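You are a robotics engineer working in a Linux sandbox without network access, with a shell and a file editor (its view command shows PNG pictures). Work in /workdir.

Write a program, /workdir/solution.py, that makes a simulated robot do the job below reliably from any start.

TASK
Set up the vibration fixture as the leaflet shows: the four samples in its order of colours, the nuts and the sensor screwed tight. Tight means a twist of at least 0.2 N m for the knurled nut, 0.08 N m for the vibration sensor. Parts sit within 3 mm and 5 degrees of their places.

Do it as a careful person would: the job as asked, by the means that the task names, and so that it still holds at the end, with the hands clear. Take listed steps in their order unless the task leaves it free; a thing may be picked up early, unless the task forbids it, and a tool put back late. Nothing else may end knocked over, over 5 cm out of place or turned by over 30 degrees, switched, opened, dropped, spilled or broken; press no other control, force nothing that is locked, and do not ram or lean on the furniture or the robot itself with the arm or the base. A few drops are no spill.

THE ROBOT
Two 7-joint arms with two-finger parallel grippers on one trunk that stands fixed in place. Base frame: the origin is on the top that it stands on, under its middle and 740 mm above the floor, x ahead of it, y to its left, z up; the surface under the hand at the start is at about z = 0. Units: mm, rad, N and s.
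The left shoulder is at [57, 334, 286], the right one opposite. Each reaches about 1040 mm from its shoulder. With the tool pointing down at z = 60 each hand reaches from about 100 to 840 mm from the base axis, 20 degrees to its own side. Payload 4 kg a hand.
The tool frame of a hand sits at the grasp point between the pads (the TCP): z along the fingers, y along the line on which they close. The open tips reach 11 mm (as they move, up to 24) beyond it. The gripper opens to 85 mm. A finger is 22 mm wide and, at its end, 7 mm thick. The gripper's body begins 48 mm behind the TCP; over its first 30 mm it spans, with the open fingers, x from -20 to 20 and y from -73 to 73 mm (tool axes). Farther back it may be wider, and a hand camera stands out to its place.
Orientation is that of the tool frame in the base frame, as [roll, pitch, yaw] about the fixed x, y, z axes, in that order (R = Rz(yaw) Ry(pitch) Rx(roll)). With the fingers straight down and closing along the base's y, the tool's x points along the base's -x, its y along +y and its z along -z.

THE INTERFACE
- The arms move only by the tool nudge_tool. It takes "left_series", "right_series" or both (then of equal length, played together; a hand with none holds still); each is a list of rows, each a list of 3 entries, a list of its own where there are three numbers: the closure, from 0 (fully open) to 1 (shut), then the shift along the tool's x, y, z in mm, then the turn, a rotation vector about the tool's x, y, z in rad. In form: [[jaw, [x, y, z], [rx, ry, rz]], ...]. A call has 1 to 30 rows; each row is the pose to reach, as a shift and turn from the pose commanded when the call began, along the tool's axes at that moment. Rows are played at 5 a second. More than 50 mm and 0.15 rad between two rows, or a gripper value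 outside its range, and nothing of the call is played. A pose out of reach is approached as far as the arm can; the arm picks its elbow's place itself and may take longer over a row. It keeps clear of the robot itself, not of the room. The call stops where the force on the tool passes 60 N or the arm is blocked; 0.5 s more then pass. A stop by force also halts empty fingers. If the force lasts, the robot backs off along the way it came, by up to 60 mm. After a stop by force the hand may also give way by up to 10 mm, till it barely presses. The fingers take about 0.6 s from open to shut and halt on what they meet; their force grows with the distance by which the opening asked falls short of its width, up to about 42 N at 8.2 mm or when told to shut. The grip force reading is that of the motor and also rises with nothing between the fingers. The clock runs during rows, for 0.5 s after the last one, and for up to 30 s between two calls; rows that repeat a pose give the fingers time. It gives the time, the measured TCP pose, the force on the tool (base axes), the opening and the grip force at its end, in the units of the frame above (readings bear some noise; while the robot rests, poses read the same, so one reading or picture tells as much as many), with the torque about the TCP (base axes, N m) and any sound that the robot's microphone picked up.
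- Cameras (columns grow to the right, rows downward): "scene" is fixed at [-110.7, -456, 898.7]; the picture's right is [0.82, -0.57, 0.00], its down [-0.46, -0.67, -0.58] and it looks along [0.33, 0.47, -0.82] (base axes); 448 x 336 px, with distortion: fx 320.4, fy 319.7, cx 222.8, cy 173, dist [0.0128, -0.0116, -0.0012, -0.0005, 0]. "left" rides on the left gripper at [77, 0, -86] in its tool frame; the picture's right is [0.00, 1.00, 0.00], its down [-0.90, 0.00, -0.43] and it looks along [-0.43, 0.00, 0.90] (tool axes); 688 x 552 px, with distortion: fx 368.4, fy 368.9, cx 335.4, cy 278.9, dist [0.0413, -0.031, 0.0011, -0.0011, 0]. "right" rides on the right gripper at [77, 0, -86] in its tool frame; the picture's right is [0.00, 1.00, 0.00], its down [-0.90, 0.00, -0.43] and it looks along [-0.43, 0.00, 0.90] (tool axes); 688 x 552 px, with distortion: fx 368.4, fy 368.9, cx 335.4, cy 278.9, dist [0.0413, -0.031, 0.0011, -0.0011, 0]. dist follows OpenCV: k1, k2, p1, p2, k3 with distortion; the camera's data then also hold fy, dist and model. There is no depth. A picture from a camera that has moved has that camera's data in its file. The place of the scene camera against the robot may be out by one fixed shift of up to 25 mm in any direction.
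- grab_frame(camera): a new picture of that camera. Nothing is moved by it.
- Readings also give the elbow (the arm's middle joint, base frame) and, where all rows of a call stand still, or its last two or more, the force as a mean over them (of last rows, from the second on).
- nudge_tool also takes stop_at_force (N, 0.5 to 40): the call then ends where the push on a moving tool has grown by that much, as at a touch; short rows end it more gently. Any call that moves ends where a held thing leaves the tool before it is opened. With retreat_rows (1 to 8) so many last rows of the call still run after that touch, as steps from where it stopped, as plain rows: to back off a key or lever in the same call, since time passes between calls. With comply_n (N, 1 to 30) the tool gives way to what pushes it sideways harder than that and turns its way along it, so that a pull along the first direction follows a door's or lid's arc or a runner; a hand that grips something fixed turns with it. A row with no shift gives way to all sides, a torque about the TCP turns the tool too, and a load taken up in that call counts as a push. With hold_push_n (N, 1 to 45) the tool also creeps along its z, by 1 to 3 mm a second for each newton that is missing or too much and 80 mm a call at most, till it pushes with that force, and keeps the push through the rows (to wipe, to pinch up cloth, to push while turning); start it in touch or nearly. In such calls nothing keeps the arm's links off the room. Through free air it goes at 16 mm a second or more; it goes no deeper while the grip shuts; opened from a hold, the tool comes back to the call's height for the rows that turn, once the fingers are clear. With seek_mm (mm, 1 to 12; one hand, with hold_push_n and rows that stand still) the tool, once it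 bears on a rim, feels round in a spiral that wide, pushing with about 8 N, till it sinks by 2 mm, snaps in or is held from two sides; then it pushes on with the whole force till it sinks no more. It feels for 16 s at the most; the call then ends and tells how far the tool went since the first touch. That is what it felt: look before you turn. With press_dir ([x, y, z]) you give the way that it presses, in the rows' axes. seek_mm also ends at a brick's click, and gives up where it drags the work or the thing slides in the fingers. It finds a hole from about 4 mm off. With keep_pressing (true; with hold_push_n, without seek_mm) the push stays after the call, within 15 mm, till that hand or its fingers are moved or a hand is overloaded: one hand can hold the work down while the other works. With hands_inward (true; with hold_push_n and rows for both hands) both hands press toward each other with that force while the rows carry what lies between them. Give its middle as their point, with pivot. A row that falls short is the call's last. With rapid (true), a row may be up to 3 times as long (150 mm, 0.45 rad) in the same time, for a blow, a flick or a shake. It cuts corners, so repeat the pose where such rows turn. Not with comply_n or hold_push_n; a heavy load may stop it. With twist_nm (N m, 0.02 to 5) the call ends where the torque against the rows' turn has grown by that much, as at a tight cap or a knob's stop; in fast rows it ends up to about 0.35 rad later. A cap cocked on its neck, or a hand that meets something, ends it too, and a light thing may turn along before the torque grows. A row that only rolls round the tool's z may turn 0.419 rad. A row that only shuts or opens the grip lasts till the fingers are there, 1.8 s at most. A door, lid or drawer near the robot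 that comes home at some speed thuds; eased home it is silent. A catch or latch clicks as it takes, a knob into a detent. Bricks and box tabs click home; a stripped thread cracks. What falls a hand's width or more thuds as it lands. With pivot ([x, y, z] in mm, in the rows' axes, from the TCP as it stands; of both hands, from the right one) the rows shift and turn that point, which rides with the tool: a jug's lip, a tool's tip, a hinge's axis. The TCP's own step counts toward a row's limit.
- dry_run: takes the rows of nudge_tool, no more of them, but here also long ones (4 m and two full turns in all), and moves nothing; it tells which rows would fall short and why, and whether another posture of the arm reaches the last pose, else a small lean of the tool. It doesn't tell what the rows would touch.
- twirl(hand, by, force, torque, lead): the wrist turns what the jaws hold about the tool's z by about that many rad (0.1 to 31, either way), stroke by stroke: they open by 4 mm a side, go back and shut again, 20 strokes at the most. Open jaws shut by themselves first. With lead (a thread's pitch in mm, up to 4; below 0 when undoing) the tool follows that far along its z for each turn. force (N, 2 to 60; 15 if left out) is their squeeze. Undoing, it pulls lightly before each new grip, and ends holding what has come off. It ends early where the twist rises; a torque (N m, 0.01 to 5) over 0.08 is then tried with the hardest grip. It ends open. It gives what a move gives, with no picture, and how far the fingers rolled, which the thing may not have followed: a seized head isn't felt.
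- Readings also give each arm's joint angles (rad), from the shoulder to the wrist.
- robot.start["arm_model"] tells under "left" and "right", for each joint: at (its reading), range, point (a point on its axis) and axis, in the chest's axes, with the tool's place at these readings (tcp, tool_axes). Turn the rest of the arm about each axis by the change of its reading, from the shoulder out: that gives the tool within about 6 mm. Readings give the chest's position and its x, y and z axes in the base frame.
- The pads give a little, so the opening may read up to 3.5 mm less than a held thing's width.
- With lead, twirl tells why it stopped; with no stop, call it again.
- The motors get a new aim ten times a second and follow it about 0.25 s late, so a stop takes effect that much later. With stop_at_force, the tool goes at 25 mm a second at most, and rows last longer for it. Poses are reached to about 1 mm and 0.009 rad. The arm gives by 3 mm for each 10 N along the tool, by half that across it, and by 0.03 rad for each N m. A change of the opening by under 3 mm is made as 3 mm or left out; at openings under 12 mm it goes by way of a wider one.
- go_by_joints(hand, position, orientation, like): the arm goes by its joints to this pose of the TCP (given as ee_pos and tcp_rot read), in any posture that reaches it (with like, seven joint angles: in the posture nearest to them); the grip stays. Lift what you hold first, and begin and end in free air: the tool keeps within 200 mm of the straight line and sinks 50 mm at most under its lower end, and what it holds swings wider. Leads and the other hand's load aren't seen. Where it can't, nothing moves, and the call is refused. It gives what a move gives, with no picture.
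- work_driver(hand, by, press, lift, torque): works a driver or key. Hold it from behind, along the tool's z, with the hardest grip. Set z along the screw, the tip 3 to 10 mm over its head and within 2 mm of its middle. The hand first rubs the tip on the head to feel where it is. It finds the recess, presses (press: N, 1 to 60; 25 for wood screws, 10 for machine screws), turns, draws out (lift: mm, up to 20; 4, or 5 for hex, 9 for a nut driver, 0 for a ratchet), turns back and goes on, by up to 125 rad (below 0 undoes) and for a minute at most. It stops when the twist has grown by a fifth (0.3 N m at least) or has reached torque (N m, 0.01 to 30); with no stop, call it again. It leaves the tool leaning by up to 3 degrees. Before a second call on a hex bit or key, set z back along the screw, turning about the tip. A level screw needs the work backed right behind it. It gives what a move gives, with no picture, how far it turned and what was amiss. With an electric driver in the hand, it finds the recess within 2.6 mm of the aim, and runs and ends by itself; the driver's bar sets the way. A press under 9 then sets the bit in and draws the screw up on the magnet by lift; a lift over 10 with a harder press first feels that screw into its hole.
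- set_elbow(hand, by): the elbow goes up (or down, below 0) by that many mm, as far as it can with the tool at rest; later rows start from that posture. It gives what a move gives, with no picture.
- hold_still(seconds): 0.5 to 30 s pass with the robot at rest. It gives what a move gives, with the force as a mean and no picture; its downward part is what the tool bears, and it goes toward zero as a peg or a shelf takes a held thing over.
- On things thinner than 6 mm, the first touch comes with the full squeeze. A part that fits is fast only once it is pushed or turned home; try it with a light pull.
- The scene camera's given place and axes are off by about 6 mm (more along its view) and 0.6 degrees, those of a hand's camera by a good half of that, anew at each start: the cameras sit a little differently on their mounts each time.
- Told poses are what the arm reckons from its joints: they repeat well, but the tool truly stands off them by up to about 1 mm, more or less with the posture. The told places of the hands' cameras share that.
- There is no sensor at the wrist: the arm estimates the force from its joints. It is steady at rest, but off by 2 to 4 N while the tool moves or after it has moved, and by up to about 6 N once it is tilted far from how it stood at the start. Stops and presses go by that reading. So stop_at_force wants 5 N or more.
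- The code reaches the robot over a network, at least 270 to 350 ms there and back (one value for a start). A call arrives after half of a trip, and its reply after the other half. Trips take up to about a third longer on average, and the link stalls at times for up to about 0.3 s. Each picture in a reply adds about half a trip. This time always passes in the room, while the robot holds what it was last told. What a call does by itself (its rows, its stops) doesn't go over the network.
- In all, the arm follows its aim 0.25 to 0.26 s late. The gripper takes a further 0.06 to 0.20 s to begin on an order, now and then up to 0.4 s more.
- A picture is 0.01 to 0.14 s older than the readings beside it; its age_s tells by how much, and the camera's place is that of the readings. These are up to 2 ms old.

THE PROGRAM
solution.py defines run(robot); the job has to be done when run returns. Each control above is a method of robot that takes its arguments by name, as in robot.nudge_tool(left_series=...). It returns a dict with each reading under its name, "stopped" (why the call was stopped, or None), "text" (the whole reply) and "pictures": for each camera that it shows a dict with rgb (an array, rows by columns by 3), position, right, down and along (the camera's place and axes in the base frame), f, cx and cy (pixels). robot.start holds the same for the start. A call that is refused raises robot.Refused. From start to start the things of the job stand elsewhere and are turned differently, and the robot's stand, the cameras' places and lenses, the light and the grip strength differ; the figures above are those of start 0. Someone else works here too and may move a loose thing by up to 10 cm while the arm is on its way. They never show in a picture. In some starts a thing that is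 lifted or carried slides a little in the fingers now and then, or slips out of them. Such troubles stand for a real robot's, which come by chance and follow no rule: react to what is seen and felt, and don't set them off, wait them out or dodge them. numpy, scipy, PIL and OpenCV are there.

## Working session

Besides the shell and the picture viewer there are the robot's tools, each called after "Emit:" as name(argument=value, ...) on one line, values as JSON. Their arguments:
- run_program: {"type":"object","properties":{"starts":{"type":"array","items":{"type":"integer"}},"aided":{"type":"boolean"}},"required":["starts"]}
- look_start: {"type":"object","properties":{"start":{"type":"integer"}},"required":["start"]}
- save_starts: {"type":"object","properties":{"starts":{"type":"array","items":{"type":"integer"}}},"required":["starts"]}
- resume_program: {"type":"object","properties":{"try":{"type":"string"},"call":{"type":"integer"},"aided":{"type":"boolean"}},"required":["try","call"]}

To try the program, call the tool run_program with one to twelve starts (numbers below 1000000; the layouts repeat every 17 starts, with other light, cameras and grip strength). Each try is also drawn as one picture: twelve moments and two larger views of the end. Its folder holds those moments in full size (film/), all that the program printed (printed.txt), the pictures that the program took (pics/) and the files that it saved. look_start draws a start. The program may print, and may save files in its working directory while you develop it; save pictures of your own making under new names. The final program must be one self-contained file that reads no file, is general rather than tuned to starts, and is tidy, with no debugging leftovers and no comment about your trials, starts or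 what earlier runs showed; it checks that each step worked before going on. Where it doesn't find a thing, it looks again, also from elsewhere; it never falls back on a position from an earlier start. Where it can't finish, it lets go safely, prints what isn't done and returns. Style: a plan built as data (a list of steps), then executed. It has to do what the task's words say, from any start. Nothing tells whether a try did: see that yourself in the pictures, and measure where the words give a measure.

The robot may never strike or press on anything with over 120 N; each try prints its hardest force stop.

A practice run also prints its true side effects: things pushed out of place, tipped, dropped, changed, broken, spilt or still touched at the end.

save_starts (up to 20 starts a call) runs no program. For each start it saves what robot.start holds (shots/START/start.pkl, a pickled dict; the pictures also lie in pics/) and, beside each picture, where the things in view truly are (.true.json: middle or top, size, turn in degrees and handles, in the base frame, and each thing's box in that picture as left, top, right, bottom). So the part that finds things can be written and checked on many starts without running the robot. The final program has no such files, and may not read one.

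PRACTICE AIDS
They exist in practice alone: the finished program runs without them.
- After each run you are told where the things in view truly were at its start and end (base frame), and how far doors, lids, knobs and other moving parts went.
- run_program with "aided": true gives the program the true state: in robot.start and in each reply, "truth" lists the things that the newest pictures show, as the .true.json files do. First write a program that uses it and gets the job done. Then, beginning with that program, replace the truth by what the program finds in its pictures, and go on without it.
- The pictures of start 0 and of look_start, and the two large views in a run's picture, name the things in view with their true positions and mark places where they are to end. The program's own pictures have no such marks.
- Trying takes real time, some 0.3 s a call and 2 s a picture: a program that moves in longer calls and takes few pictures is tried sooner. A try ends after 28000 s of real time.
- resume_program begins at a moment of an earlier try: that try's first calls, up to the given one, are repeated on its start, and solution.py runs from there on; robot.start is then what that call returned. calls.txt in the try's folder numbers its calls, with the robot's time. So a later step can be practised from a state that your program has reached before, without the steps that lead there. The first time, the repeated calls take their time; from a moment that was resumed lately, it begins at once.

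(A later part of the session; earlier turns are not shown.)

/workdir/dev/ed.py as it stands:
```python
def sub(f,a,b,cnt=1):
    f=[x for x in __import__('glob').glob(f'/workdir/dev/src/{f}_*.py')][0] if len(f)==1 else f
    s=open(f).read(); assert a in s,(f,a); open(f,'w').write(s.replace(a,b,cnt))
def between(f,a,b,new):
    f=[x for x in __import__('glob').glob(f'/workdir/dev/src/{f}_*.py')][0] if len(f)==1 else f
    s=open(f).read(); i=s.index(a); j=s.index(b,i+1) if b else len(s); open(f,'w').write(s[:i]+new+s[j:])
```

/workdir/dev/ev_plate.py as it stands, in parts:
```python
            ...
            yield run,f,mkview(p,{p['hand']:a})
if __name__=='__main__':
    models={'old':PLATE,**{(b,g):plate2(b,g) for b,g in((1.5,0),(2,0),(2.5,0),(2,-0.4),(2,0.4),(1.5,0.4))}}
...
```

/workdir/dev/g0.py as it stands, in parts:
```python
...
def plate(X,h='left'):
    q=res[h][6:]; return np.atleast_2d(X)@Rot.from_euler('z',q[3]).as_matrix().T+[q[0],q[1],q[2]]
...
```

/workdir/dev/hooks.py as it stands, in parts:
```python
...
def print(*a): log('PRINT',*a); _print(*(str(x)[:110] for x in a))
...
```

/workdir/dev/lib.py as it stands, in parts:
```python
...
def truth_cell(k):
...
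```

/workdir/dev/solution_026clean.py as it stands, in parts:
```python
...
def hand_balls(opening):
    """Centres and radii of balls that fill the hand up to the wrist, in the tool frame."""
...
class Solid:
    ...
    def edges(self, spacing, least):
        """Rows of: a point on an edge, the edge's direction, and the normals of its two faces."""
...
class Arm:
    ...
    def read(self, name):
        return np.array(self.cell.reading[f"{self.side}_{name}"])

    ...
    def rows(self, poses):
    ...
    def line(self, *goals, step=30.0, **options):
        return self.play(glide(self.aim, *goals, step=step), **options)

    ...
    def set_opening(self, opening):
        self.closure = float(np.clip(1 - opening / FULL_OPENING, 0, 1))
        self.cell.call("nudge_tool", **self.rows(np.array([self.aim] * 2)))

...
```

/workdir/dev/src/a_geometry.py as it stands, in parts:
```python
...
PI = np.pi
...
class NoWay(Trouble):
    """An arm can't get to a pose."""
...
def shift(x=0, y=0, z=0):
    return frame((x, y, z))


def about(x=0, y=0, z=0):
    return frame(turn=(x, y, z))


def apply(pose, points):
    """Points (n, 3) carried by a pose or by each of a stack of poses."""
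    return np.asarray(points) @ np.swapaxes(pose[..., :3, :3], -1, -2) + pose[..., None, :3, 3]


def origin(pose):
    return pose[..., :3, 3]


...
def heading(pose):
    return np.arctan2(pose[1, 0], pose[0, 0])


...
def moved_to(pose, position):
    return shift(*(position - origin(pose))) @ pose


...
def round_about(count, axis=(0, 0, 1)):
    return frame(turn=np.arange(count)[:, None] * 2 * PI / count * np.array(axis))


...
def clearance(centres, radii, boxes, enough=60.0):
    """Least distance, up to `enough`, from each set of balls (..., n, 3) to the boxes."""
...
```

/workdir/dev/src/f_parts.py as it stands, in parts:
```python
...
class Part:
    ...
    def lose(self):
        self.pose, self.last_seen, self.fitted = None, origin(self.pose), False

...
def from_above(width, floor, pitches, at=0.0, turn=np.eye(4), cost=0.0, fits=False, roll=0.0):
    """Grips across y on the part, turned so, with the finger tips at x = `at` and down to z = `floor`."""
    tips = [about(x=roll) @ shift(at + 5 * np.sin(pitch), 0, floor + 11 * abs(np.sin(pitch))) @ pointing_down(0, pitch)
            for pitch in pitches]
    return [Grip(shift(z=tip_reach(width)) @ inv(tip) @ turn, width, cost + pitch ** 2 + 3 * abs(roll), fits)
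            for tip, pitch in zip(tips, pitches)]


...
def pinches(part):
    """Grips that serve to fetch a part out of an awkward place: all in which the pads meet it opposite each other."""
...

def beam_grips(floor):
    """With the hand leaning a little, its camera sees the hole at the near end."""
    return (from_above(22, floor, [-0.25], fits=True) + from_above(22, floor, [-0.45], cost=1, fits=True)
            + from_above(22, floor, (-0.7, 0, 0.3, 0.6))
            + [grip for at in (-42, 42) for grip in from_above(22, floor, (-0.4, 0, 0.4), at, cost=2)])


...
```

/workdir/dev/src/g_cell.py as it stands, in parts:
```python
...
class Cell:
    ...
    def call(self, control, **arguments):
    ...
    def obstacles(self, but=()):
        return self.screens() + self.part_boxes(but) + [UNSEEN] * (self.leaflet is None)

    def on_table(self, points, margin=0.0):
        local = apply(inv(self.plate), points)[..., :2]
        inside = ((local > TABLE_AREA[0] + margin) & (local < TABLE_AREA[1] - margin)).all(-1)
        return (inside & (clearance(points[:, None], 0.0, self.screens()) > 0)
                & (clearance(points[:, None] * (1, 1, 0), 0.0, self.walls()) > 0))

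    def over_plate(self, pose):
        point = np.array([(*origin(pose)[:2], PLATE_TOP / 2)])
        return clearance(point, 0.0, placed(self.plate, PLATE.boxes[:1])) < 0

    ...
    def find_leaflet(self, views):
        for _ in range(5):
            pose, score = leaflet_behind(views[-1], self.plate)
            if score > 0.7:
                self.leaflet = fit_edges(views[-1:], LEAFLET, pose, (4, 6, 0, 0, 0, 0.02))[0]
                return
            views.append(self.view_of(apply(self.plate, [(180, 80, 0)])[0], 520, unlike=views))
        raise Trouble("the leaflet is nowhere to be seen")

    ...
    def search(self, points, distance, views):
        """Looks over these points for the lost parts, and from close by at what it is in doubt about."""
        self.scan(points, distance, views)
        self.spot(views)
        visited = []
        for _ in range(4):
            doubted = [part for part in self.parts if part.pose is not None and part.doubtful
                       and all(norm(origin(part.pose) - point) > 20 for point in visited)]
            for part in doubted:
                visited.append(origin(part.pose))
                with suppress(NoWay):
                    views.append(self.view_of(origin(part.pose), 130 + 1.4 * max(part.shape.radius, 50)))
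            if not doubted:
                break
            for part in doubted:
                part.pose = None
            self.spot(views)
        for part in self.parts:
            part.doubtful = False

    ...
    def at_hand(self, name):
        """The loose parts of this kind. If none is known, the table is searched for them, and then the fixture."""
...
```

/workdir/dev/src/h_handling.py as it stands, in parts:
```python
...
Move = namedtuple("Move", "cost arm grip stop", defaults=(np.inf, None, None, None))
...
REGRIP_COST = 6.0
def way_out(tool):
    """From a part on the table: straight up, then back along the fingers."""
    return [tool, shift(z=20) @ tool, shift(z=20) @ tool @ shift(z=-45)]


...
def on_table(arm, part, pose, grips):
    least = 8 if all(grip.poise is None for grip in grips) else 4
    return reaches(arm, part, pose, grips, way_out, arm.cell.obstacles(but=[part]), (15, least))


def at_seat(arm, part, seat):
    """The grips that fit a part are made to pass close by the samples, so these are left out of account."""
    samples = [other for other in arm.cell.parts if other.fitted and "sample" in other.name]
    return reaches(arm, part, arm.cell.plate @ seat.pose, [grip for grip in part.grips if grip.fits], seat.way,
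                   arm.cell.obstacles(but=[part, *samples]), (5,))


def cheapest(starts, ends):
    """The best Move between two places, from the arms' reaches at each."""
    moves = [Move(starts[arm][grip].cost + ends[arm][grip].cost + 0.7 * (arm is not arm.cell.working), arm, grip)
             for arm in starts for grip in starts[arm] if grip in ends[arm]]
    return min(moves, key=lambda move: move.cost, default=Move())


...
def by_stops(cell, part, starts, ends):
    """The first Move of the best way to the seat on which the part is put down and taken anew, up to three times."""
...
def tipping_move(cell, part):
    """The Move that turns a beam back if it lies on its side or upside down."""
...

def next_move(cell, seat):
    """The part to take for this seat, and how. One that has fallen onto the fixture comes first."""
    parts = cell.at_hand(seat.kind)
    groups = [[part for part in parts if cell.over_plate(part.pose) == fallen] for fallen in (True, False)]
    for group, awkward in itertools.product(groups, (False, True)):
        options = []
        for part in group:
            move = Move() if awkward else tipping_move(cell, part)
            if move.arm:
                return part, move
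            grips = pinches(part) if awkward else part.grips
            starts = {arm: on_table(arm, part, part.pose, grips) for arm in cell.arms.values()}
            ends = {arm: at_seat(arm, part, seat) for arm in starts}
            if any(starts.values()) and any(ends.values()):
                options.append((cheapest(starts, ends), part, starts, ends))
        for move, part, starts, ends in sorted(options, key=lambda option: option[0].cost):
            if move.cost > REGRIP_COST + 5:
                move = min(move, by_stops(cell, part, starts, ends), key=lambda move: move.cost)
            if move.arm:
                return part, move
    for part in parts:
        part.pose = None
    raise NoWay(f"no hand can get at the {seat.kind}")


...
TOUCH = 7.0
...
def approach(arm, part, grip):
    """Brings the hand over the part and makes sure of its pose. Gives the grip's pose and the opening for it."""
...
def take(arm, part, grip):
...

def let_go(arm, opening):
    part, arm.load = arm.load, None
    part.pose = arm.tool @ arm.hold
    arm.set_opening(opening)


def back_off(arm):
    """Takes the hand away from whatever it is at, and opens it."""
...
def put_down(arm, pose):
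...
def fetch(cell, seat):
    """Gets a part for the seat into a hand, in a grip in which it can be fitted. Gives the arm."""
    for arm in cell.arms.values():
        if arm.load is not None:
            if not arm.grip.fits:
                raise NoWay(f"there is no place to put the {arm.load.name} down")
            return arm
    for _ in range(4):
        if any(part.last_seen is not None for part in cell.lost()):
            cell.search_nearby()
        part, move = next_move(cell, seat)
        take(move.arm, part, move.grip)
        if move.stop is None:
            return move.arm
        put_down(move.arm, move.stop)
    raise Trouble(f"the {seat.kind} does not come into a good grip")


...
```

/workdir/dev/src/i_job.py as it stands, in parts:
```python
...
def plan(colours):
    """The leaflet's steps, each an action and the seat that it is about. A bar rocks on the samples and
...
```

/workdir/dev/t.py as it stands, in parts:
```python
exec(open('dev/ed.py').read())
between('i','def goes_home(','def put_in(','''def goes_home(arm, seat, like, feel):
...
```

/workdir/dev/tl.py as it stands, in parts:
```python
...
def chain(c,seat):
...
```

```bash
cd /workdir; cat dev/src/e_arm.py; cat dev/ev_tight.py; nproc
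```

```text
# ---------------------------------------------------------------------------------------------
# Moving the arms
# ---------------------------------------------------------------------------------------------

SIGHT_LINE = np.array((-np.sin(0.28), 0, np.cos(0.28)))
HIGH = 410.0


class Arm:
    """One arm with its gripper and camera."""

    def __init__(self, cell, side):
        self.cell, self.side = cell, side
        self.closure = 0.0
        self.mount, self.table_colour, self.tool_from_camera = np.eye(4), None, []
        self.load = self.grip = self.hold = None
        self.failed = []        # the tool poses that it did not get to, or in which it did not get hold of a part
        self.aim, self.way_back = self.tool, []
        self.rest = shift(290, 720 * SIDE[side], HIGH) @ pointing_down(2.0 * SIDE[side])

    def read(self, name):
        return np.array(self.cell.reading[f"{self.side}_{name}"])

    @property
    def tool(self):
        return frame(self.read("ee_pos"), Rotation.from_euler("xyz", self.read("tcp_rot")).as_rotvec())

    @property
    def opening(self):
        return float(self.read("grip_width"))

    @property
    def other(self):
        return self.cell.arms["right" if self.side == "left" else "left"]

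    def links(self, at_rest=False):
        """The moving links as obstacles: as they stand, or as they would at rest."""
        tool = self.rest if at_rest else self.tool
        elbow = postures(self.side, tool[None])[1][0, len(SWIVELS) // 2] if at_rest else self.read("elbow")
        wrist, palm, tips = apply(tool, [(0, 0, -WRIST_TO_TCP), (0, 0, -120), (0, 0, -50)])
        return [rod(shoulder(self.side), elbow, 55), rod(elbow, wrist, 50), rod(wrist, palm, 50), rod(palm, tips, 90)]

    def robot_around(self, at_rest=True):
        """The parts of the robot that this arm's hand has to keep clear of."""
        return MAST + column("left") + column("right") + self.other.links(at_rest)

    def postures(self, tools, at_rest=True):
        robot = MAST[2:] + column(self.other.side) + self.other.links(at_rest)
        return rated_postures(self.side, tools, robot, self.cell.walls())

    def strain(self, tools):
        return self.postures(tools)[0].min(1)

    def balls(self):
        """The hand and what it holds, as balls in the tool frame."""
        centres, radii = hand_balls(min(self.opening, FULL_OPENING))
        if self.load is None:
            return centres, radii
        points = apply(self.hold, self.load.shape.skin)
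        return np.vstack((centres, points)), np.r_[radii, np.full(len(points), 3.0)]

    # Rows

    def rows(self, poses):
        relative = inv(self.aim) @ poses
        rows, previous = [], np.zeros(3)
        for offset, turn in zip(origin(relative), turn_of(relative)):
            other_way = turn * (1 - 2 * PI / max(norm(turn), 1e-9))
            previous = min(turn, other_way, key=lambda choice: norm(choice - previous))
            rows.append([self.closure, offset.tolist(), previous.tolist()])
        return {f"{self.side}_series": rows}

    def reaches(self, poses):
        picked = np.unique(np.linspace(len(poses) - 1, 0, 30).round().astype(int))
        return "would fall short" not in self.cell.call("dry_run", **self.rows(poses[picked]))["text"]

    def play(self, poses, **options):
        """Plays the poses and tells whether a touch or a twist that was asked for has ended them.
        Rows count from the commanded pose, `aim`."""
        for first in range(0, len(poses), 22):
            piece = poses[first:first + 22]
            reply = self.cell.call("nudge_tool", **self.rows(piece), **options)
            stopped, miss = reply["stopped"] or "", gap(piece[-1], self.tool)[0]
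            self.aim = self.tool if stopped or miss > 3 else piece[-1]
            if "asked" in stopped:
                return True
            if stopped:
                raise Trouble(f"the {self.side} arm {stopped}")
            if miss > 3 and "out of reach" in reply["text"]:
                raise NoWay(f"the {self.side} arm fell short")
        return False

    def line(self, *goals, step=30.0, **options):
        return self.play(glide(self.aim, *goals, step=step), **options)

    def skill(self, control, **arguments):
        reply = self.cell.call(control, hand=self.side, **arguments)
        self.aim = self.tool
        return reply

    def set_opening(self, opening):
        self.closure = float(np.clip(1 - opening / FULL_OPENING, 0, 1))
        self.cell.call("nudge_tool", **self.rows(np.array([self.aim] * 2)))

    def feel_for_hole(self):
        """Presses straight down, and feels round in a spiral till what the hand holds sinks in."""
        self.cell.call("nudge_tool", **self.rows(np.array([self.aim] * 2)), hold_push_n=8, seek_mm=4,
                       press_dir=(-self.aim[2, :3]).tolist())
        self.aim = self.tool

    # Postures

    @property
    def flipped(self):
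        """Whether the shoulder has turned over, which leaves the upper arm little room to roll."""
        return abs(self.read("joint angles")[2]) > 1.9

    def ease_elbow(self):
        """Raises the elbow if it has sunk to one side without need."""
        (strain,), _ = self.postures(self.tool[None], at_rest=False)
        joints, elbow = (values[0, strain.argmin()] for values in postures(self.side, self.tool[None])[:2])
        sunk, rolled = elbow[2] - self.read("elbow")[2], abs(joints[2] - self.read("joint angles")[2])
        if np.isfinite(strain.min()) and not self.flipped and (sunk > 30 or sunk > 0 and rolled > 0.7):
            with suppress(Trouble):
                self.skill("set_elbow", by=float(sunk + 5))

    def rolls(self, tools):
        """The last joint's angle for each of these poses, with the elbow on top."""
        return postures(self.side, tools)[0][:, len(SWIVELS) // 2, 6]

    def roll_to(self, tools):
        return np.abs(self.rolls(tools) - self.rolls(self.tool[None]))

    # Routes

    def route_choices(self, goal):
        """Lists of stations to the goal: direct, over the top or by the usual detours, and then by random ones."""
        start = station(self.tool)
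        short = station(goal, start[3])
        ends = [short, short - (0, 0, 0, np.copysign(2 * PI, short[3] - start[3]), 0, 0)]
        top = max(start[2], short[2])
        heights = [top] + [height for height in (150, 200, 270, 350, HIGH) if height > top + 20]
        detours = ((250, 0), (380, 0), (430, 250), (430, -250), (540, 330 * SIDE[self.side]))

        def over(end, height, detour=None):
            rise, fall = np.r_[start[:2], height, start[3:]], np.r_[end[:2], height, end[3:]]
            middle = [] if detour is None else [np.r_[detour, height, (start[3:] + end[3:]) / 2]]
            return [start, rise, *middle, fall, end]

        yield ([[start, end] for end in ends] + [over(end, height) for end in ends for height in heights]
               + [over(end, height, detour) for end in ends for height in heights[:4] for detour in detours])
        for spread in (1, 1, 2, 2, 3, 3):
            choices = []
            for end in ends * 20:
                shares = np.sort(RANDOM.random((2, 1)), axis=0)
                scatter = RANDOM.normal(0, spread, (2, 6)) * (70, 70, 50, 0.3, 0.12, 0.12) + (30, 0, 60, 0, 0, 0)
                choices.append([start, *(start + shares * (end - start) + scatter), end])
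            yield choices

    def routes(self, goal):
        """Clear ways to the goal, the easiest first."""
        centres, radii = self.balls()
        things = self.cell.obstacles() + self.robot_around(at_rest=False)
        ends = apply(np.array([self.tool, goal]), centres)
        room_wanted = min(20.0, clearance(ends, radii, things).min() - 2)
        height_wanted = min(60.0, (ends[..., 2] - radii).min() - 2)

        def rating(stations, poses):
            strain = strain_along(*self.postures(poses, at_rest=False), self.read("joint angles")[6])
            tools = through(stations, 15.0)
            balls = apply(tools, centres)
            clear = (strain < 5000 and (balls[..., 2] - radii).min() >= height_wanted
                     and not winds_round(self.side, tools) and clearance(balls, radii, things).min() >= room_wanted)
            return len(poses) + 2 * (strain % 1000) + 30 * (strain // 1000) if clear else np.inf

        for choices in self.route_choices(goal):
            ways = [through(stations, 30.0 if self.load else 45.0) for stations in choices]
            ratings, rated, given = np.array([len(poses) for poses in ways], float), set(), 0
            while given < 4 and np.isfinite(ratings.min()):
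                index = ratings.argmin()
                if index in rated:
                    ratings[index], given = np.inf, given + 1
                    yield ways[index]
                else:
                    ratings[index] = rating(choices[index], ways[index])
                    rated.add(index)

    def follow_route(self, goal, *onward):
        self.ease_elbow()
        for poses in itertools.islice(self.routes(goal), 8):
            if self.reaches(np.concatenate((poses, glide(goal, *onward))) if onward else poses):
                self.way_back = [*poses[::-1], self.aim]
                with suppress(NoWay):
                    self.play(poses)
                    self.ease_elbow()
                    return True
                break
        return False

    def turn_back(self):
        """Goes back along the last route, as far as that is clear."""
        centres, radii = self.balls()
        poses, self.way_back = glide(self.aim, self.aim, *self.way_back, step=45.0), []
        balls = apply(poses, centres)
        room = clearance(balls, radii, self.cell.obstacles() + self.robot_around(at_rest=False))
        with suppress(NoWay):
            self.play(poses[np.minimum.accumulate(np.minimum(room, (balls[..., 2] - radii).min(1))) > 5])

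    def go_to_gate(self):
        """Goes high up before the shoulder, where the arm is free to change its posture."""
        for x, y in ((380, 290), (430, 150), (330, 420)):
            gates = shift(x, y * SIDE[self.side], HIGH) @ round_about(12) @ pointing_down()
            nearest = np.argsort(self.roll_to(gates) + np.abs(self.rolls(gates)))[:2]
            if any(self.follow_route(gate) for gate in gates[nearest]):
                return True
        return False

    def start_afresh(self):
        """Brings the arm by its joints into its usual posture."""
        if not self.go_to_gate():
            self.turn_back()
            if not self.go_to_gate():
                return
        goal = shift(470, 230 * SIDE[self.side], HIGH + 20) @ pointing_down(1.7 * SIDE[self.side])
        self.way_back = []
        with suppress(Trouble):
            self.skill("go_by_joints", position=origin(goal).tolist(),
                       orientation=Rotation.from_matrix(goal[:3, :3]).as_euler("xyz").tolist(),
                       like=postures(self.side, goal[None])[0][0, len(SWIVELS) // 2].tolist())

    def travel(self, goal, *onward):
        """Brings the tool to the goal, in a posture from which it reaches the onward poses too."""
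        if goal is not self.rest:
            self.other.park()
            self.cell.working = self
        if not self.flipped and self.follow_route(goal, *onward) and not self.flipped:
            return
        self.start_afresh()
        if not self.follow_route(goal, *onward):
            self.failed += onward[-1:]
            raise NoWay(f"the {self.side} hand finds no way to {origin(goal).round()}")

    def rise(self, height):
        """Straight up, as far as the arm can; gently at first, in case the hand is caught."""
        with suppress(NoWay):
            low = origin(self.tool)[2] < min(height, 125)
            if low and self.line(shift(z=14) @ self.aim, step=5.0, stop_at_force=15):
                raise Trouble(f"the {self.side} hand is caught")
            if origin(self.tool)[2] < height:
                self.line(shift(z=height - origin(self.aim)[2]) @ self.aim, step=20.0)

    @property
    def parked(self):
        return gap(self.tool, self.rest)[0] < 20

    def park(self):
        if not self.parked:
            self.travel(self.rest)

    # Looking

    def view_choices(self, point, distance, along):
        """Tool poses from which the camera sees the point, best along the given line, and their costs."""
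        turns = np.array([pointing_down(yaw, pitch, roll) for yaw in np.arange(12) * PI / 6
                          for pitch in (-0.55, -0.28, 0, 0.3, 0.6) for roll in (-0.4, 0, 0.4)])
        sight = turns[:, :3, :3] @ SIGHT_LINE
        eyes = point - distance * sight
        tools = frame(eyes - turns[:, :3, :3] @ CAMERA_AT) @ turns
        centres, radii = self.balls()
        balls = apply(tools, centres)
        around = self.robot_around()
        cost = self.strain(tools) + 6 * (1 - sight @ along) + 3 * (1 + turns[:, 2, 2])
        cost += 0.3 * self.roll_to(tools)
        for corner in ((0, 0, 0), (25, 25, 0), (25, -25, 0), (-25, 25, 0), (-25, -25, 0)):
            cost += 2.0 * hidden(point + corner + (0, 0, 5), eyes, around + self.cell.screens())
        cost[clearance(balls, radii, around + self.cell.obstacles()) < 20] = np.inf
        cost[(balls[..., 2] - radii).min(1) < 45] = np.inf
        return tools, cost

    def look(self):
        """Takes a picture. The camera's told place is steadier than the tool's, so the tool's is taken from it."""
        picture = self.cell.call("grab_frame", camera=self.side)["pictures"][self.side]
        self.tool_from_camera.append(inv(told_camera(picture)) @ self.tool)
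        self.aim = told_camera(picture) @ mean_pose(np.array(self.tool_from_camera))
        return View(picture, self, self.aim, self.opening, self.robot_around(at_rest=False) + self.links()[:2])


import sys,re
for run in sys.argv[1:]:
    out={};k=None
    for l in open(f'/workdir/runs/{run}/log.txt'):
        m=re.search(r'=== STEP (\d+)',l)
        if m: k=int(m[1])
        if k in (12,13,14,15,16,17,18,19,22):
            m=re.search(r'HEIGHT \S+ -> (\S+)',l)
            if m: out.setdefault(k,[]).append(m[1])
            m=re.search(r'twirl.*rolled: (\S+) strokes: (\d+)(.*)',l)
            if m: out.setdefault(k,[]).append(f"[{float(m[1]):.1f}/{m[2]}{'T' if 'torque asked' in m[3] else 'r' if 'stopped' in m[3] else ''}]")
    print(run)
    for k,v in out.items(): print('  ',k,*v)
2
```

```bash
cd /workdir; cat > dev/t9.py <<'E'
exec(open('/workdir/dev/lib.py').read())
def staged(k,upto):
    c=truth_cell(k)
    steps=plan(['red','blue','white','green']); seats=[]
    for a,s in steps:
        if s not in seats: seats.append(s)
    for s in seats[:upto]:
        p=next(p for p in c.parts if p.name==s.kind and not p.fitted); p.pose=c.plate@s.pose; p.fitted=True; s.part=p; p.seen_as=p.shape
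    return c,seats
if __name__=='__main__':
    c,seats=staged(5,11); s=seats[11]
    p=next(p for p in c.parts if p.name=='nut' and not p.fitted); p.handled=True
    for r in p.rests:
        p.pose=shift(87,-71)@r; t=time.time()
        starts={a:on_table(a,p,p.pose,p.grips) for a in c.arms.values()}
        print({a.side:{p.grips.index(g):round(x.cost,1) for g,x in f.items()} for a,f in starts.items()})
        try: q,m=next_move(c,s); print(m.cost,m.arm.side,None if m.stop is None else origin(m.stop),time.time()-t)
        except Trouble as e: print(e,time.time()-t)
E
python3 dev/t9.py
```

```text
{'left': {0: np.float64(0.4), 2: np.float64(0.5), 3: np.float64(0.8), 4: np.float64(1.1), 6: np.float64(0.3), 7: np.float64(0.5), 8: np.float64(1.0)}, 'right': {0: np.float64(1.2), 2: np.float64(1.1), 3: np.float64(0.8), 4: np.float64(1.1), 6: np.float64(1.0), 7: np.float64(0.5), 8: np.float64(1.1)}}
2.5069092624533034 left None 0.4620838165283203
{'left': {0: np.float64(0.4), 2: np.float64(0.3), 3: np.float64(0.4), 4: np.float64(1.9), 6: np.float64(0.6), 7: np.float64(0.8), 8: np.float64(2.4)}, 'right': {0: np.float64(0.5), 2: np.float64(0.3), 3: np.float64(0.5), 6: np.float64(0.6), 7: np.float64(0.9)}}
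2.3342185385506786 right None 0.27893877029418945
{'left': {}, 'right': {}}
9.843967850562493 left [ 250.   -200.     11.16] 8.879499435424805
{'left': {1: np.float64(1.4), 5: np.float64(2.1), 9: np.float64(2.0)}, 'right': {1: np.float64(2.3), 5: np.float64(2.1), 9: np.float64(2.1)}}
no hand can get at the nut 34.41330289840698
```

```bash
cd /workdir; cat > dev/t10.py <<'E'
exec(open('/workdir/dev/t9.py').read().split("if __name__")[0])
c,seats=staged(5,11); s=seats[11]
p=next(p for p in c.parts if p.name=='nut' and not p.fitted); p.handled=True
for i,r in enumerate(p.rests):
    for yaw in (0,1,2,3,4,5):
        p.pose=shift(280,-230)@about(z=yaw)@r
        starts={a:on_table(a,p,p.pose,p.grips) for a in c.arms.values()}
        print(i,yaw,{a.side:{p.grips.index(g):float(round(x.cost,1)) for g,x in f.items()} for a,f in starts.items()})
        if i in (0,3): break
for k,g in enumerate(p.grips):
    tools=p.rests[2]@p.likes@inv(g.hold); ce,ra=hand_balls(g.width+8)
    h=(apply(tools,ce)[...,2]-ra).min(1); i=tools[:,2,2].argmin(); print(k,g.cost,tools[i,2,2].round(2),h[i].round(1),tools[i,2,1].round(2), h.max().round(1))
E
python3 dev/t10.py; diff dev/src_026/f_parts.py dev/src/f_parts.py
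```

```text
0 0 {'left': {0: 0.2, 2: 0.3, 3: 0.5, 4: 1.0, 6: 0.2, 7: 0.5, 8: 0.9}, 'right': {2: 0.5, 3: 0.7, 4: 1.1, 6: 0.3, 7: 0.6, 8: 1.4}}
1 0 {'left': {2: 0.7, 3: 0.5, 4: 0.8, 6: 0.9, 7: 0.8, 8: 1.2}, 'right': {0: 0.4, 2: 0.7, 3: 0.5, 4: 0.9, 6: 0.5, 7: 0.7, 8: 1.3}}
1 1 {'left': {0: 0.3, 2: 0.2, 3: 0.5, 4: 0.9, 6: 0.7, 7: 1.0, 8: 1.4}, 'right': {0: 1.7, 2: 1.5, 3: 0.9, 4: 1.4, 6: 0.5, 7: 0.6, 8: 0.9}}
1 2 {'left': {0: 2.8, 2: 0.6, 3: 0.7, 4: 1.1, 6: 1.1, 7: 1.0, 8: 2.1}, 'right': {0: 0.4, 2: 1.4, 3: 1.1, 4: 1.3, 6: 0.5, 7: 0.6, 8: 0.8}}
1 3 {'left': {0: 0.7, 2: 1.2, 3: 0.9, 4: 1.2, 6: 0.7, 7: 0.5, 8: 0.8}, 'right': {4: 2.1, 8: 1.6}}
1 4 {'left': {3: 1.4, 4: 1.3, 7: 0.7, 8: 0.9}, 'right': {4: 2.0, 8: 2.5}}
1 5 {'left': {3: 4.0, 4: 1.7, 7: 2.1, 8: 1.0}, 'right': {2: 1.1, 3: 0.6, 4: 0.9, 6: 1.1, 7: 0.9, 8: 1.3}}
2 0 {'left': {}, 'right': {}}
2 1 {'left': {}, 'right': {}}
2 2 {'left': {}, 'right': {}}
2 3 {'left': {}, 'right': {}}
2 4 {'left': {}, 'right': {}}
2 5 {'left': {}, 'right': {}}
3 0 {'left': {1: 1.2, 5: 2.0, 9: 1.9}, 'right': {5: 2.1, 9: 2.4}}
0 0.0 -0.0 -39.2 0.0 -39.2
1 1.0 0.0 -45.1 -0.71 -39.2
2 0.09 -0.3 -1.1 0.0 -1.1
3 0.30250000000000005 -0.52 -0.5 0.0 -0.5
4 0.6400000000000001 -0.72 0.5 0.0 0.5
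5 1.6400000000000001 -0.72 -0.5 -0.0 -0.5
6 0.09 -0.3 -55.9 0.0 -41.8
7 0.30250000000000005 -0.52 -20.9 0.0 -17.5
8 0.6400000000000001 -0.72 0.5 0.0 0.5
9 1.6400000000000001 -0.72 -0.5 -0.0 -0.5
10a11
>     poise: np.ndarray = None    # a pose on an edge in which to let the part go, so that it falls over
23a25
>     tipping: list = ()          # the grips for when it lies the wrong way up
94a97,104
> def tipping_grips(shape, roll):
>     """Shallow grips on a beam that lies rolled over by this angle, in which to tip it back by a quarter turn."""
>     _, width, height = np.ptp(apply(about(x=roll), shape.corners), axis=0)
>     poise, = lying(shape, about(x=roll - 0.94))
>     return [replace(grip, poise=poise) for side, at in itertools.product(round_about(2), (0, -42, 42))
>             for grip in from_above(width, height / 2 - 7.5, [0], at, side @ about(x=roll), abs(at) / 21)]
> 
> 
97c107,108
<     return Part("saddle", SADDLE, "black", rests, round_about(2), beam_grips(-7))
---
>     return Part("saddle", SADDLE, "black", rests, round_about(2), beam_grips(-7),
>                 tipping=tipping_grips(SADDLE, PI / 2) + tipping_grips(SADDLE, PI))
102c113,114
<     return Part("bar", BAR, "gold", rests, both(round_about(2), round_about(2, (1, 0, 0))), beam_grips(-4))
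---
>     return Part("bar", BAR, "gold", rests, both(round_about(2), round_about(2, (1, 0, 0))), beam_grips(-4),
>                 tipping=tipping_grips(BAR, PI / 2))
118,120c130,135
<     grips = from_above(25.8, -4, [0], fits=True) + from_above(25.8, -5.5, SLANTS)
<     grips += from_above(25.8, -5, (-0.8, 0, 0.8), turn=about(x=PI), cost=1)
<     rests = lying(NUT, about(), about(y=0.82), LENGTHWISE, about(x=PI))
---
>     upside_down = about(x=PI)
>     grips = from_above(25.8, -4, [0], fits=True) + from_above(25.8, -5, [0], turn=upside_down, cost=1)
>     for end in (1, -1):
>         grips += from_above(25.8, -5.5, (0.3 * end, 0.55 * end, 0.8 * end), 3 * end)
>         grips += from_above(25.8, -5.8, [0.8 * end], 4 * end, upside_down, cost=1)
>     rests = lying(NUT, about(), about(y=0.82), LENGTHWISE, upside_down)
```

```bash
cd /workdir; cp -r dev/src dev/src_034; python3 - <<'E'
exec(open('dev/ed.py').read())
sub('f',"(0.3 * end, 0.55 * end, 0.8 * end), 3 * end)","(0.3 * end, 0.55 * end, 0.8 * end), 2 * end)")
sub('f',"[0.8 * end], 4 * end, upside_down","[0.8 * end], 2 * end, upside_down")
sub('f',"""    poise: np.ndarray = None    # a pose on an edge in which to let the part go, so that it falls over
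""","""    poise: np.ndarray = None    # a pose on an edge in which to let the part go, so that it falls over
    margin: float = 8.0         # the least by which the fingers open wider than the part
""")
sub('f',"replace(grip, poise=poise) for side","replace(grip, poise=poise, margin=4.0) for side")
sub('f','''def beam_grips(floor):''','''def presses(part):
    """Grips of no width, in which the shut fingers bear on top of the part so as to drag it."""
    pose = about(z=-heading(part.pose)) @ moved_to(part.pose, (0, 0, 0))
    points = apply(pose, part.shape.edges[:, :3])
    distances = norm(points[:, :2], axis=1)
    top = points[distances < distances.min() + 12, 2].max()
    return [replace(grip, margin=0.0) for turn in round_about(8)
            for grip in from_above(0, top, (-0.4, 0, 0.4), turn=turn @ pose)]


def beam_grips(floor):''')
sub('h','''    least = 8 if all(grip.poise is None for grip in grips) else 4
''','''    least = min((grip.margin for grip in grips), default=0)
''')
between('h','def next_move(cell, seat):','''# ---------------------------------------------------------------------------------------------
# Taking parts''','''def dragging_move(cell, part):
    """The Move that drags a part that is hemmed in, by the shortest way, to where it can be gripped."""
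    arms, grips, things = cell.arms.values(), presses(part), cell.obstacles(but=[part])
    starts = {arm: on_table(arm, part, part.pose, grips) for arm in arms}
    points = apply(shift(z=4) @ part.pose, part.shape.edges[:, :3])
    least_room = min(clearance(points, 0.0, things), 0.5) - 1
    moves = [Move()]
    for length, turn in itertools.product((12, 20, 30, 45, 65, 90), about(z=heading(part.pose)) @ round_about(12)):
        way = np.linspace(0, length, 20)[:, None, None] * turn[:3, 0]
        if length > 2 * (10 + min(norm(origin(move.stop) - origin(part.pose)) if move.arm else 99 for move in moves)):
            break
        if any(starts.values()) and clearance(points + way, 0.0, things).min() > least_room:
            stop = shift(*way[-1, 0]) @ part.pose
            costs = [reach.cost for arm in arms for reach in on_table(arm, part, stop, part.grips).values()]
            if costs:
                move = cheapest(starts, {arm: on_table(arm, part, stop, starts[arm]) for arm in arms})
                moves.append(move._replace(cost=move.cost + min(costs) + length / 15, stop=stop))
    return min(moves, key=lambda move: move.cost)


XX
''')
E
grep -n "def clearance" -A22 dev/src/a_geometry.py; grep -n "def heading" -A6 dev/src/a_geometry.py;  grep -n "def glide" -A14 dev/src/a_geometry.py
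```

```text
151:def clearance(centres, radii, boxes, enough=60.0):
152-    """Least distance, up to `enough`, from each set of balls (..., n, 3) to the boxes."""
153-    sets = centres.reshape(-1, *centres.shape[-2:])
154-    least = np.full(len(sets), enough)
155-    columns = np.ascontiguousarray(sets.transpose(2, 0, 1), np.float32)
156-    low, high = (columns - radii).min(2).T, (columns + radii).max(2).T
157-    for one in boxes:
158-        axes, middle = one.pose[:3, :3], origin(one.pose)
159-        reach = np.abs(axes) @ one.half + one.radius + least[:, None]
160-        near = ((low < middle + reach) & (high > middle - reach)).all(1)
161-        if near.any():
162-            local = np.tensordot(axes.T.astype(np.float32), columns[:, near], 1)
163-            out = np.abs(local - (middle @ axes)[:, None, None]) - one.half[:, None, None]
164-            distance = np.sqrt((np.maximum(out, 0) ** 2).sum(0)) + np.minimum(out.max(0), 0)
165-            least[near] = np.minimum(least[near], (distance - radii).min(1) - one.radius)
166-    return least.reshape(centres.shape[:-2])
167-
168-
169-def hidden(eye, points, boxes, margin=0.0):
170-    """Which of the points have a box between them and the eye, or lie in one."""
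171-    found = np.zeros(len(points), bool)
172-    rays = np.ascontiguousarray((points - eye).T)
173-    directions = rays / (np.sqrt((rays ** 2).sum(0)) + 1e-9)
67:def heading(pose):
68-    return np.arctan2(pose[1, 0], pose[0, 0])
69-
70-
71-def wrap(angle):
72-    return (angle + PI) % (2 * PI) - PI
73-
124:def glide(start, *goals, step=30.0):
125-    """Tool poses along straight lines from the start through the goals."""
126-    stations = [station(start)]
127-    for goal in goals:
128-        stations.append(station(goal, stations[-1][3]))
129-    return through(stations, step)
130-
131-
132-Box = namedtuple("Box", "pose half radius", defaults=(0.0,))
133-Box.__doc__ = "An obstacle: a box with these half sizes, grown all round by a radius."
134-
135-
136-def box(low, high, radius=0.0):
137-    low, high = np.array(low, float), np.array(high, float)
138-    return Box(frame((low + high) / 2), (high - low) / 2, radius)
```

```bash
cd /workdir; python3 - <<'E'
exec(open('dev/ed.py').read())
between('h','def dragging_move(cell, part):','''# ---------------------------------------------------------------------------------------------
# Taking parts''','''def dragging_move(cell, part):
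    """The Move that drags a part that is hemmed in to the nearest place where it can be gripped."""
    arms, grips, things = cell.arms.values(), presses(part), cell.obstacles(but=[part])
    starts = {arm: on_table(arm, part, part.pose, grips) for arm in arms}
    points = apply(shift(z=4) @ part.pose, part.shape.edges[:, :3])
    least_room, best = min(clearance(points, 0.0, things), 0.5) - 1, Move()
    for length, turn in itertools.product((12, 20, 30, 45, 65, 90), about(z=heading(part.pose)) @ round_about(12)):
        way = np.linspace(0, length, 20)[:, None, None] * turn[:3, 0]
        if length / 8 < best.cost and clearance(points + way, 0.0, things).min() > least_room:
            stop = shift(*length * turn[:3, 0]) @ part.pose
            move = cheapest(starts, {arm: on_table(arm, part, stop, starts[arm]) for arm in arms})
            onward = [reach.cost for arm in arms if move.arm
                      for reach in on_table(arm, part, stop, [*part.grips, *part.tipping]).values()]
            cost = move.cost / 2 + min(onward, default=np.inf) + length / 8
            best = min(best, move._replace(cost=cost, stop=stop), key=lambda move: move.cost)
    return best


def carrying_moves(cell, seat, parts, awkward):
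    """Each of the parts with the Move that brings it to the seat or nearer to that, the easiest first."""
    options = []
    for part in parts:
        grips = pinches(part) if awkward else part.grips
        starts = {arm: on_table(arm, part, part.pose, grips) for arm in cell.arms.values()}
        ends = {arm: at_seat(arm, part, seat) for arm in starts}
        if any(starts.values()) and any(ends.values()):
            options.append((cheapest(starts, ends), part, starts, ends))
    for move, part, starts, ends in sorted(options, key=lambda option: option[0].cost):
        if move.cost > REGRIP_COST + 5:
            move = min(move, by_stops(cell, part, starts, ends), key=lambda move: move.cost)
        yield part, move


def next_move(cell, seat):
    """The part to take for this seat, and how. One that has fallen onto the fixture comes first."""
    parts = cell.at_hand(seat.kind)
    for fallen in (True, False):
        group = [part for part in parts if cell.over_plate(part.pose) == fallen]
        for part, move in itertools.chain(((part, tipping_move(cell, part)) for part in group),
                                          carrying_moves(cell, seat, group, awkward=False),
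                                          carrying_moves(cell, seat, group, awkward=True),
                                          ((part, dragging_move(cell, part)) for part in group)):
            if move.arm:
                return part, move
    for part in parts:
        part.pose = None
    raise NoWay(f"no hand can get at the {seat.kind}")


''')
sub('h','''def let_go(arm, opening):''','''def drag(arm, part, grip, goal):
    """Sets the shut fingers on top of the part and draws it along. Where it ends up has to be seen afresh."""
    low, above, hover = way_out(approach(arm, part, grip)[0])
    way = shift(*origin(goal) - origin(part.pose))
    part.lose()
    part.handled = True
    arm.set_opening(0)
    if arm.line(hover, above, shift(z=-5) @ low, step=3.0, stop_at_force=TOUCH):
        arm.line(way @ arm.aim, step=2.0, stop_at_force=25, **arm.pressing_down(TOUCH))
    back_off(arm)


def let_go(arm, opening):''')
sub('h','''        take(move.arm, part, move.grip)
        if move.stop is None:
            return move.arm
        put_down(move.arm, move.stop)
''','''        if move.grip.width == 0:
            drag(move.arm, part, move.grip, move.stop)
            continue
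        take(move.arm, part, move.grip)
        if move.stop is None:
            return move.arm
        put_down(move.arm, move.stop)
''')
sub('h',"    for _ in range(4):\n        if any(part.last_seen","    for _ in range(5):\n        if any(part.last_seen")
sub('e','''    def feel_for_hole(self):
        """Presses straight down, and feels round in a spiral till what the hand holds sinks in."""
        self.cell.call("nudge_tool", **self.rows(np.array([self.aim] * 2)), hold_push_n=8, seek_mm=4,
                       press_dir=(-self.aim[2, :3]).tolist())
''','''    def pressing_down(self, force):
        return {"hold_push_n": force, "press_dir": (-self.aim[2, :3]).tolist()}

    def feel_for_hole(self):
        """Presses straight down, and feels round in a spiral till what the hand holds sinks in."""
        self.cell.call("nudge_tool", **self.rows(np.array([self.aim] * 2)), seek_mm=4, **self.pressing_down(8))
''')
E
cat > dev/t10.py <<'E'
exec(open('/workdir/dev/t9.py').read().split("if __name__")[0])
def tell(c,s):
    t=time.time()
    try: q,m=next_move(c,s); print(f'{m.cost:.1f}',m.arm.side,'w',m.grip.width,None if m.stop is None else (origin(m.stop),m.stop[2,:3]),f'{time.time()-t:.0f}s')
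    except Trouble as e: print(e,f'{time.time()-t:.0f}s')
c,seats=staged(4,1); p=next(p for p in c.parts if p.name=='saddle' and not p.fitted); p.handled=True
p.pose=shift(302,53,28)@about(z=np.radians(92)); tell(c,seats[1])
p.pose=shift(304,53,29)@about(z=np.radians(91))@about(x=PI/2); tell(c,seats[1])
p.pose=shift(304,53,28)@about(z=np.radians(91))@about(x=PI); tell(c,seats[1])
c,seats=staged(5,11); p=next(p for p in c.parts if p.name=='nut' and not p.fitted); p.handled=True
for r in p.rests: p.pose=shift(87,-71)@r; tell(c,seats[11])
for r in p.rests: p.pose=shift(300,-45,18)@r; tell(c,seats[11])
for r in p.rests: p.pose=shift(240,30,18)@r; tell(c,seats[11])
E
python3 dev/t10.py
```

```text
4.2 left w 0 (array([290.01,  52.58,  28.  ]), array([0., 0., 1.])) 9s
3.1 left w 0 (array([292.  ,  52.79,  29.  ]), array([0., 1., 0.])) 7s
3.4 left w 0 (array([286.51,  62.7 ,  28.  ]), array([ 0.,  0., -1.])) 7s
2.5 left w 25.8 None 0s
2.3 right w 25.8 None 0s
10.7 left w 25.8 (array([ 410. , -160. ,    7.5]), array([0., 0., 1.])) 5s
21.5 left w 25.8 (array([ 250.  , -200.  ,   12.84]), array([-1.,  0.,  0.])) 7s
4.9 left w 0 (array([300. , -65. ,  25.5]), array([0., 0., 1.])) 15s
4.1 left w 0 (array([300.  , -65.  ,  29.16]), array([-0.73,  0.  ,  0.68])) 14s
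7.2 left w 0 (array([300.  , -90.  ,  30.84]), array([-1.,  0.,  0.])) 16s
6.4 left w 0 (array([300. , -65. ,  25.5]), array([ 0.,  0., -1.])) 18s
4.3 right w 25.8 None 0s
11.2 left w 25.675765948142683 (array([ 250.  , -200.  ,   11.16]), array([-0.73,  0.  ,  0.68])) 19s
11.7 left w 25.675765948142683 (array([ 250.  , -200.  ,   11.16]), array([-0.73,  0.  ,  0.68])) 14s
32.3 right w 25.8 (array([290. , 280. ,   7.5]), array([ 0.,  0., -1.])) 10s
```

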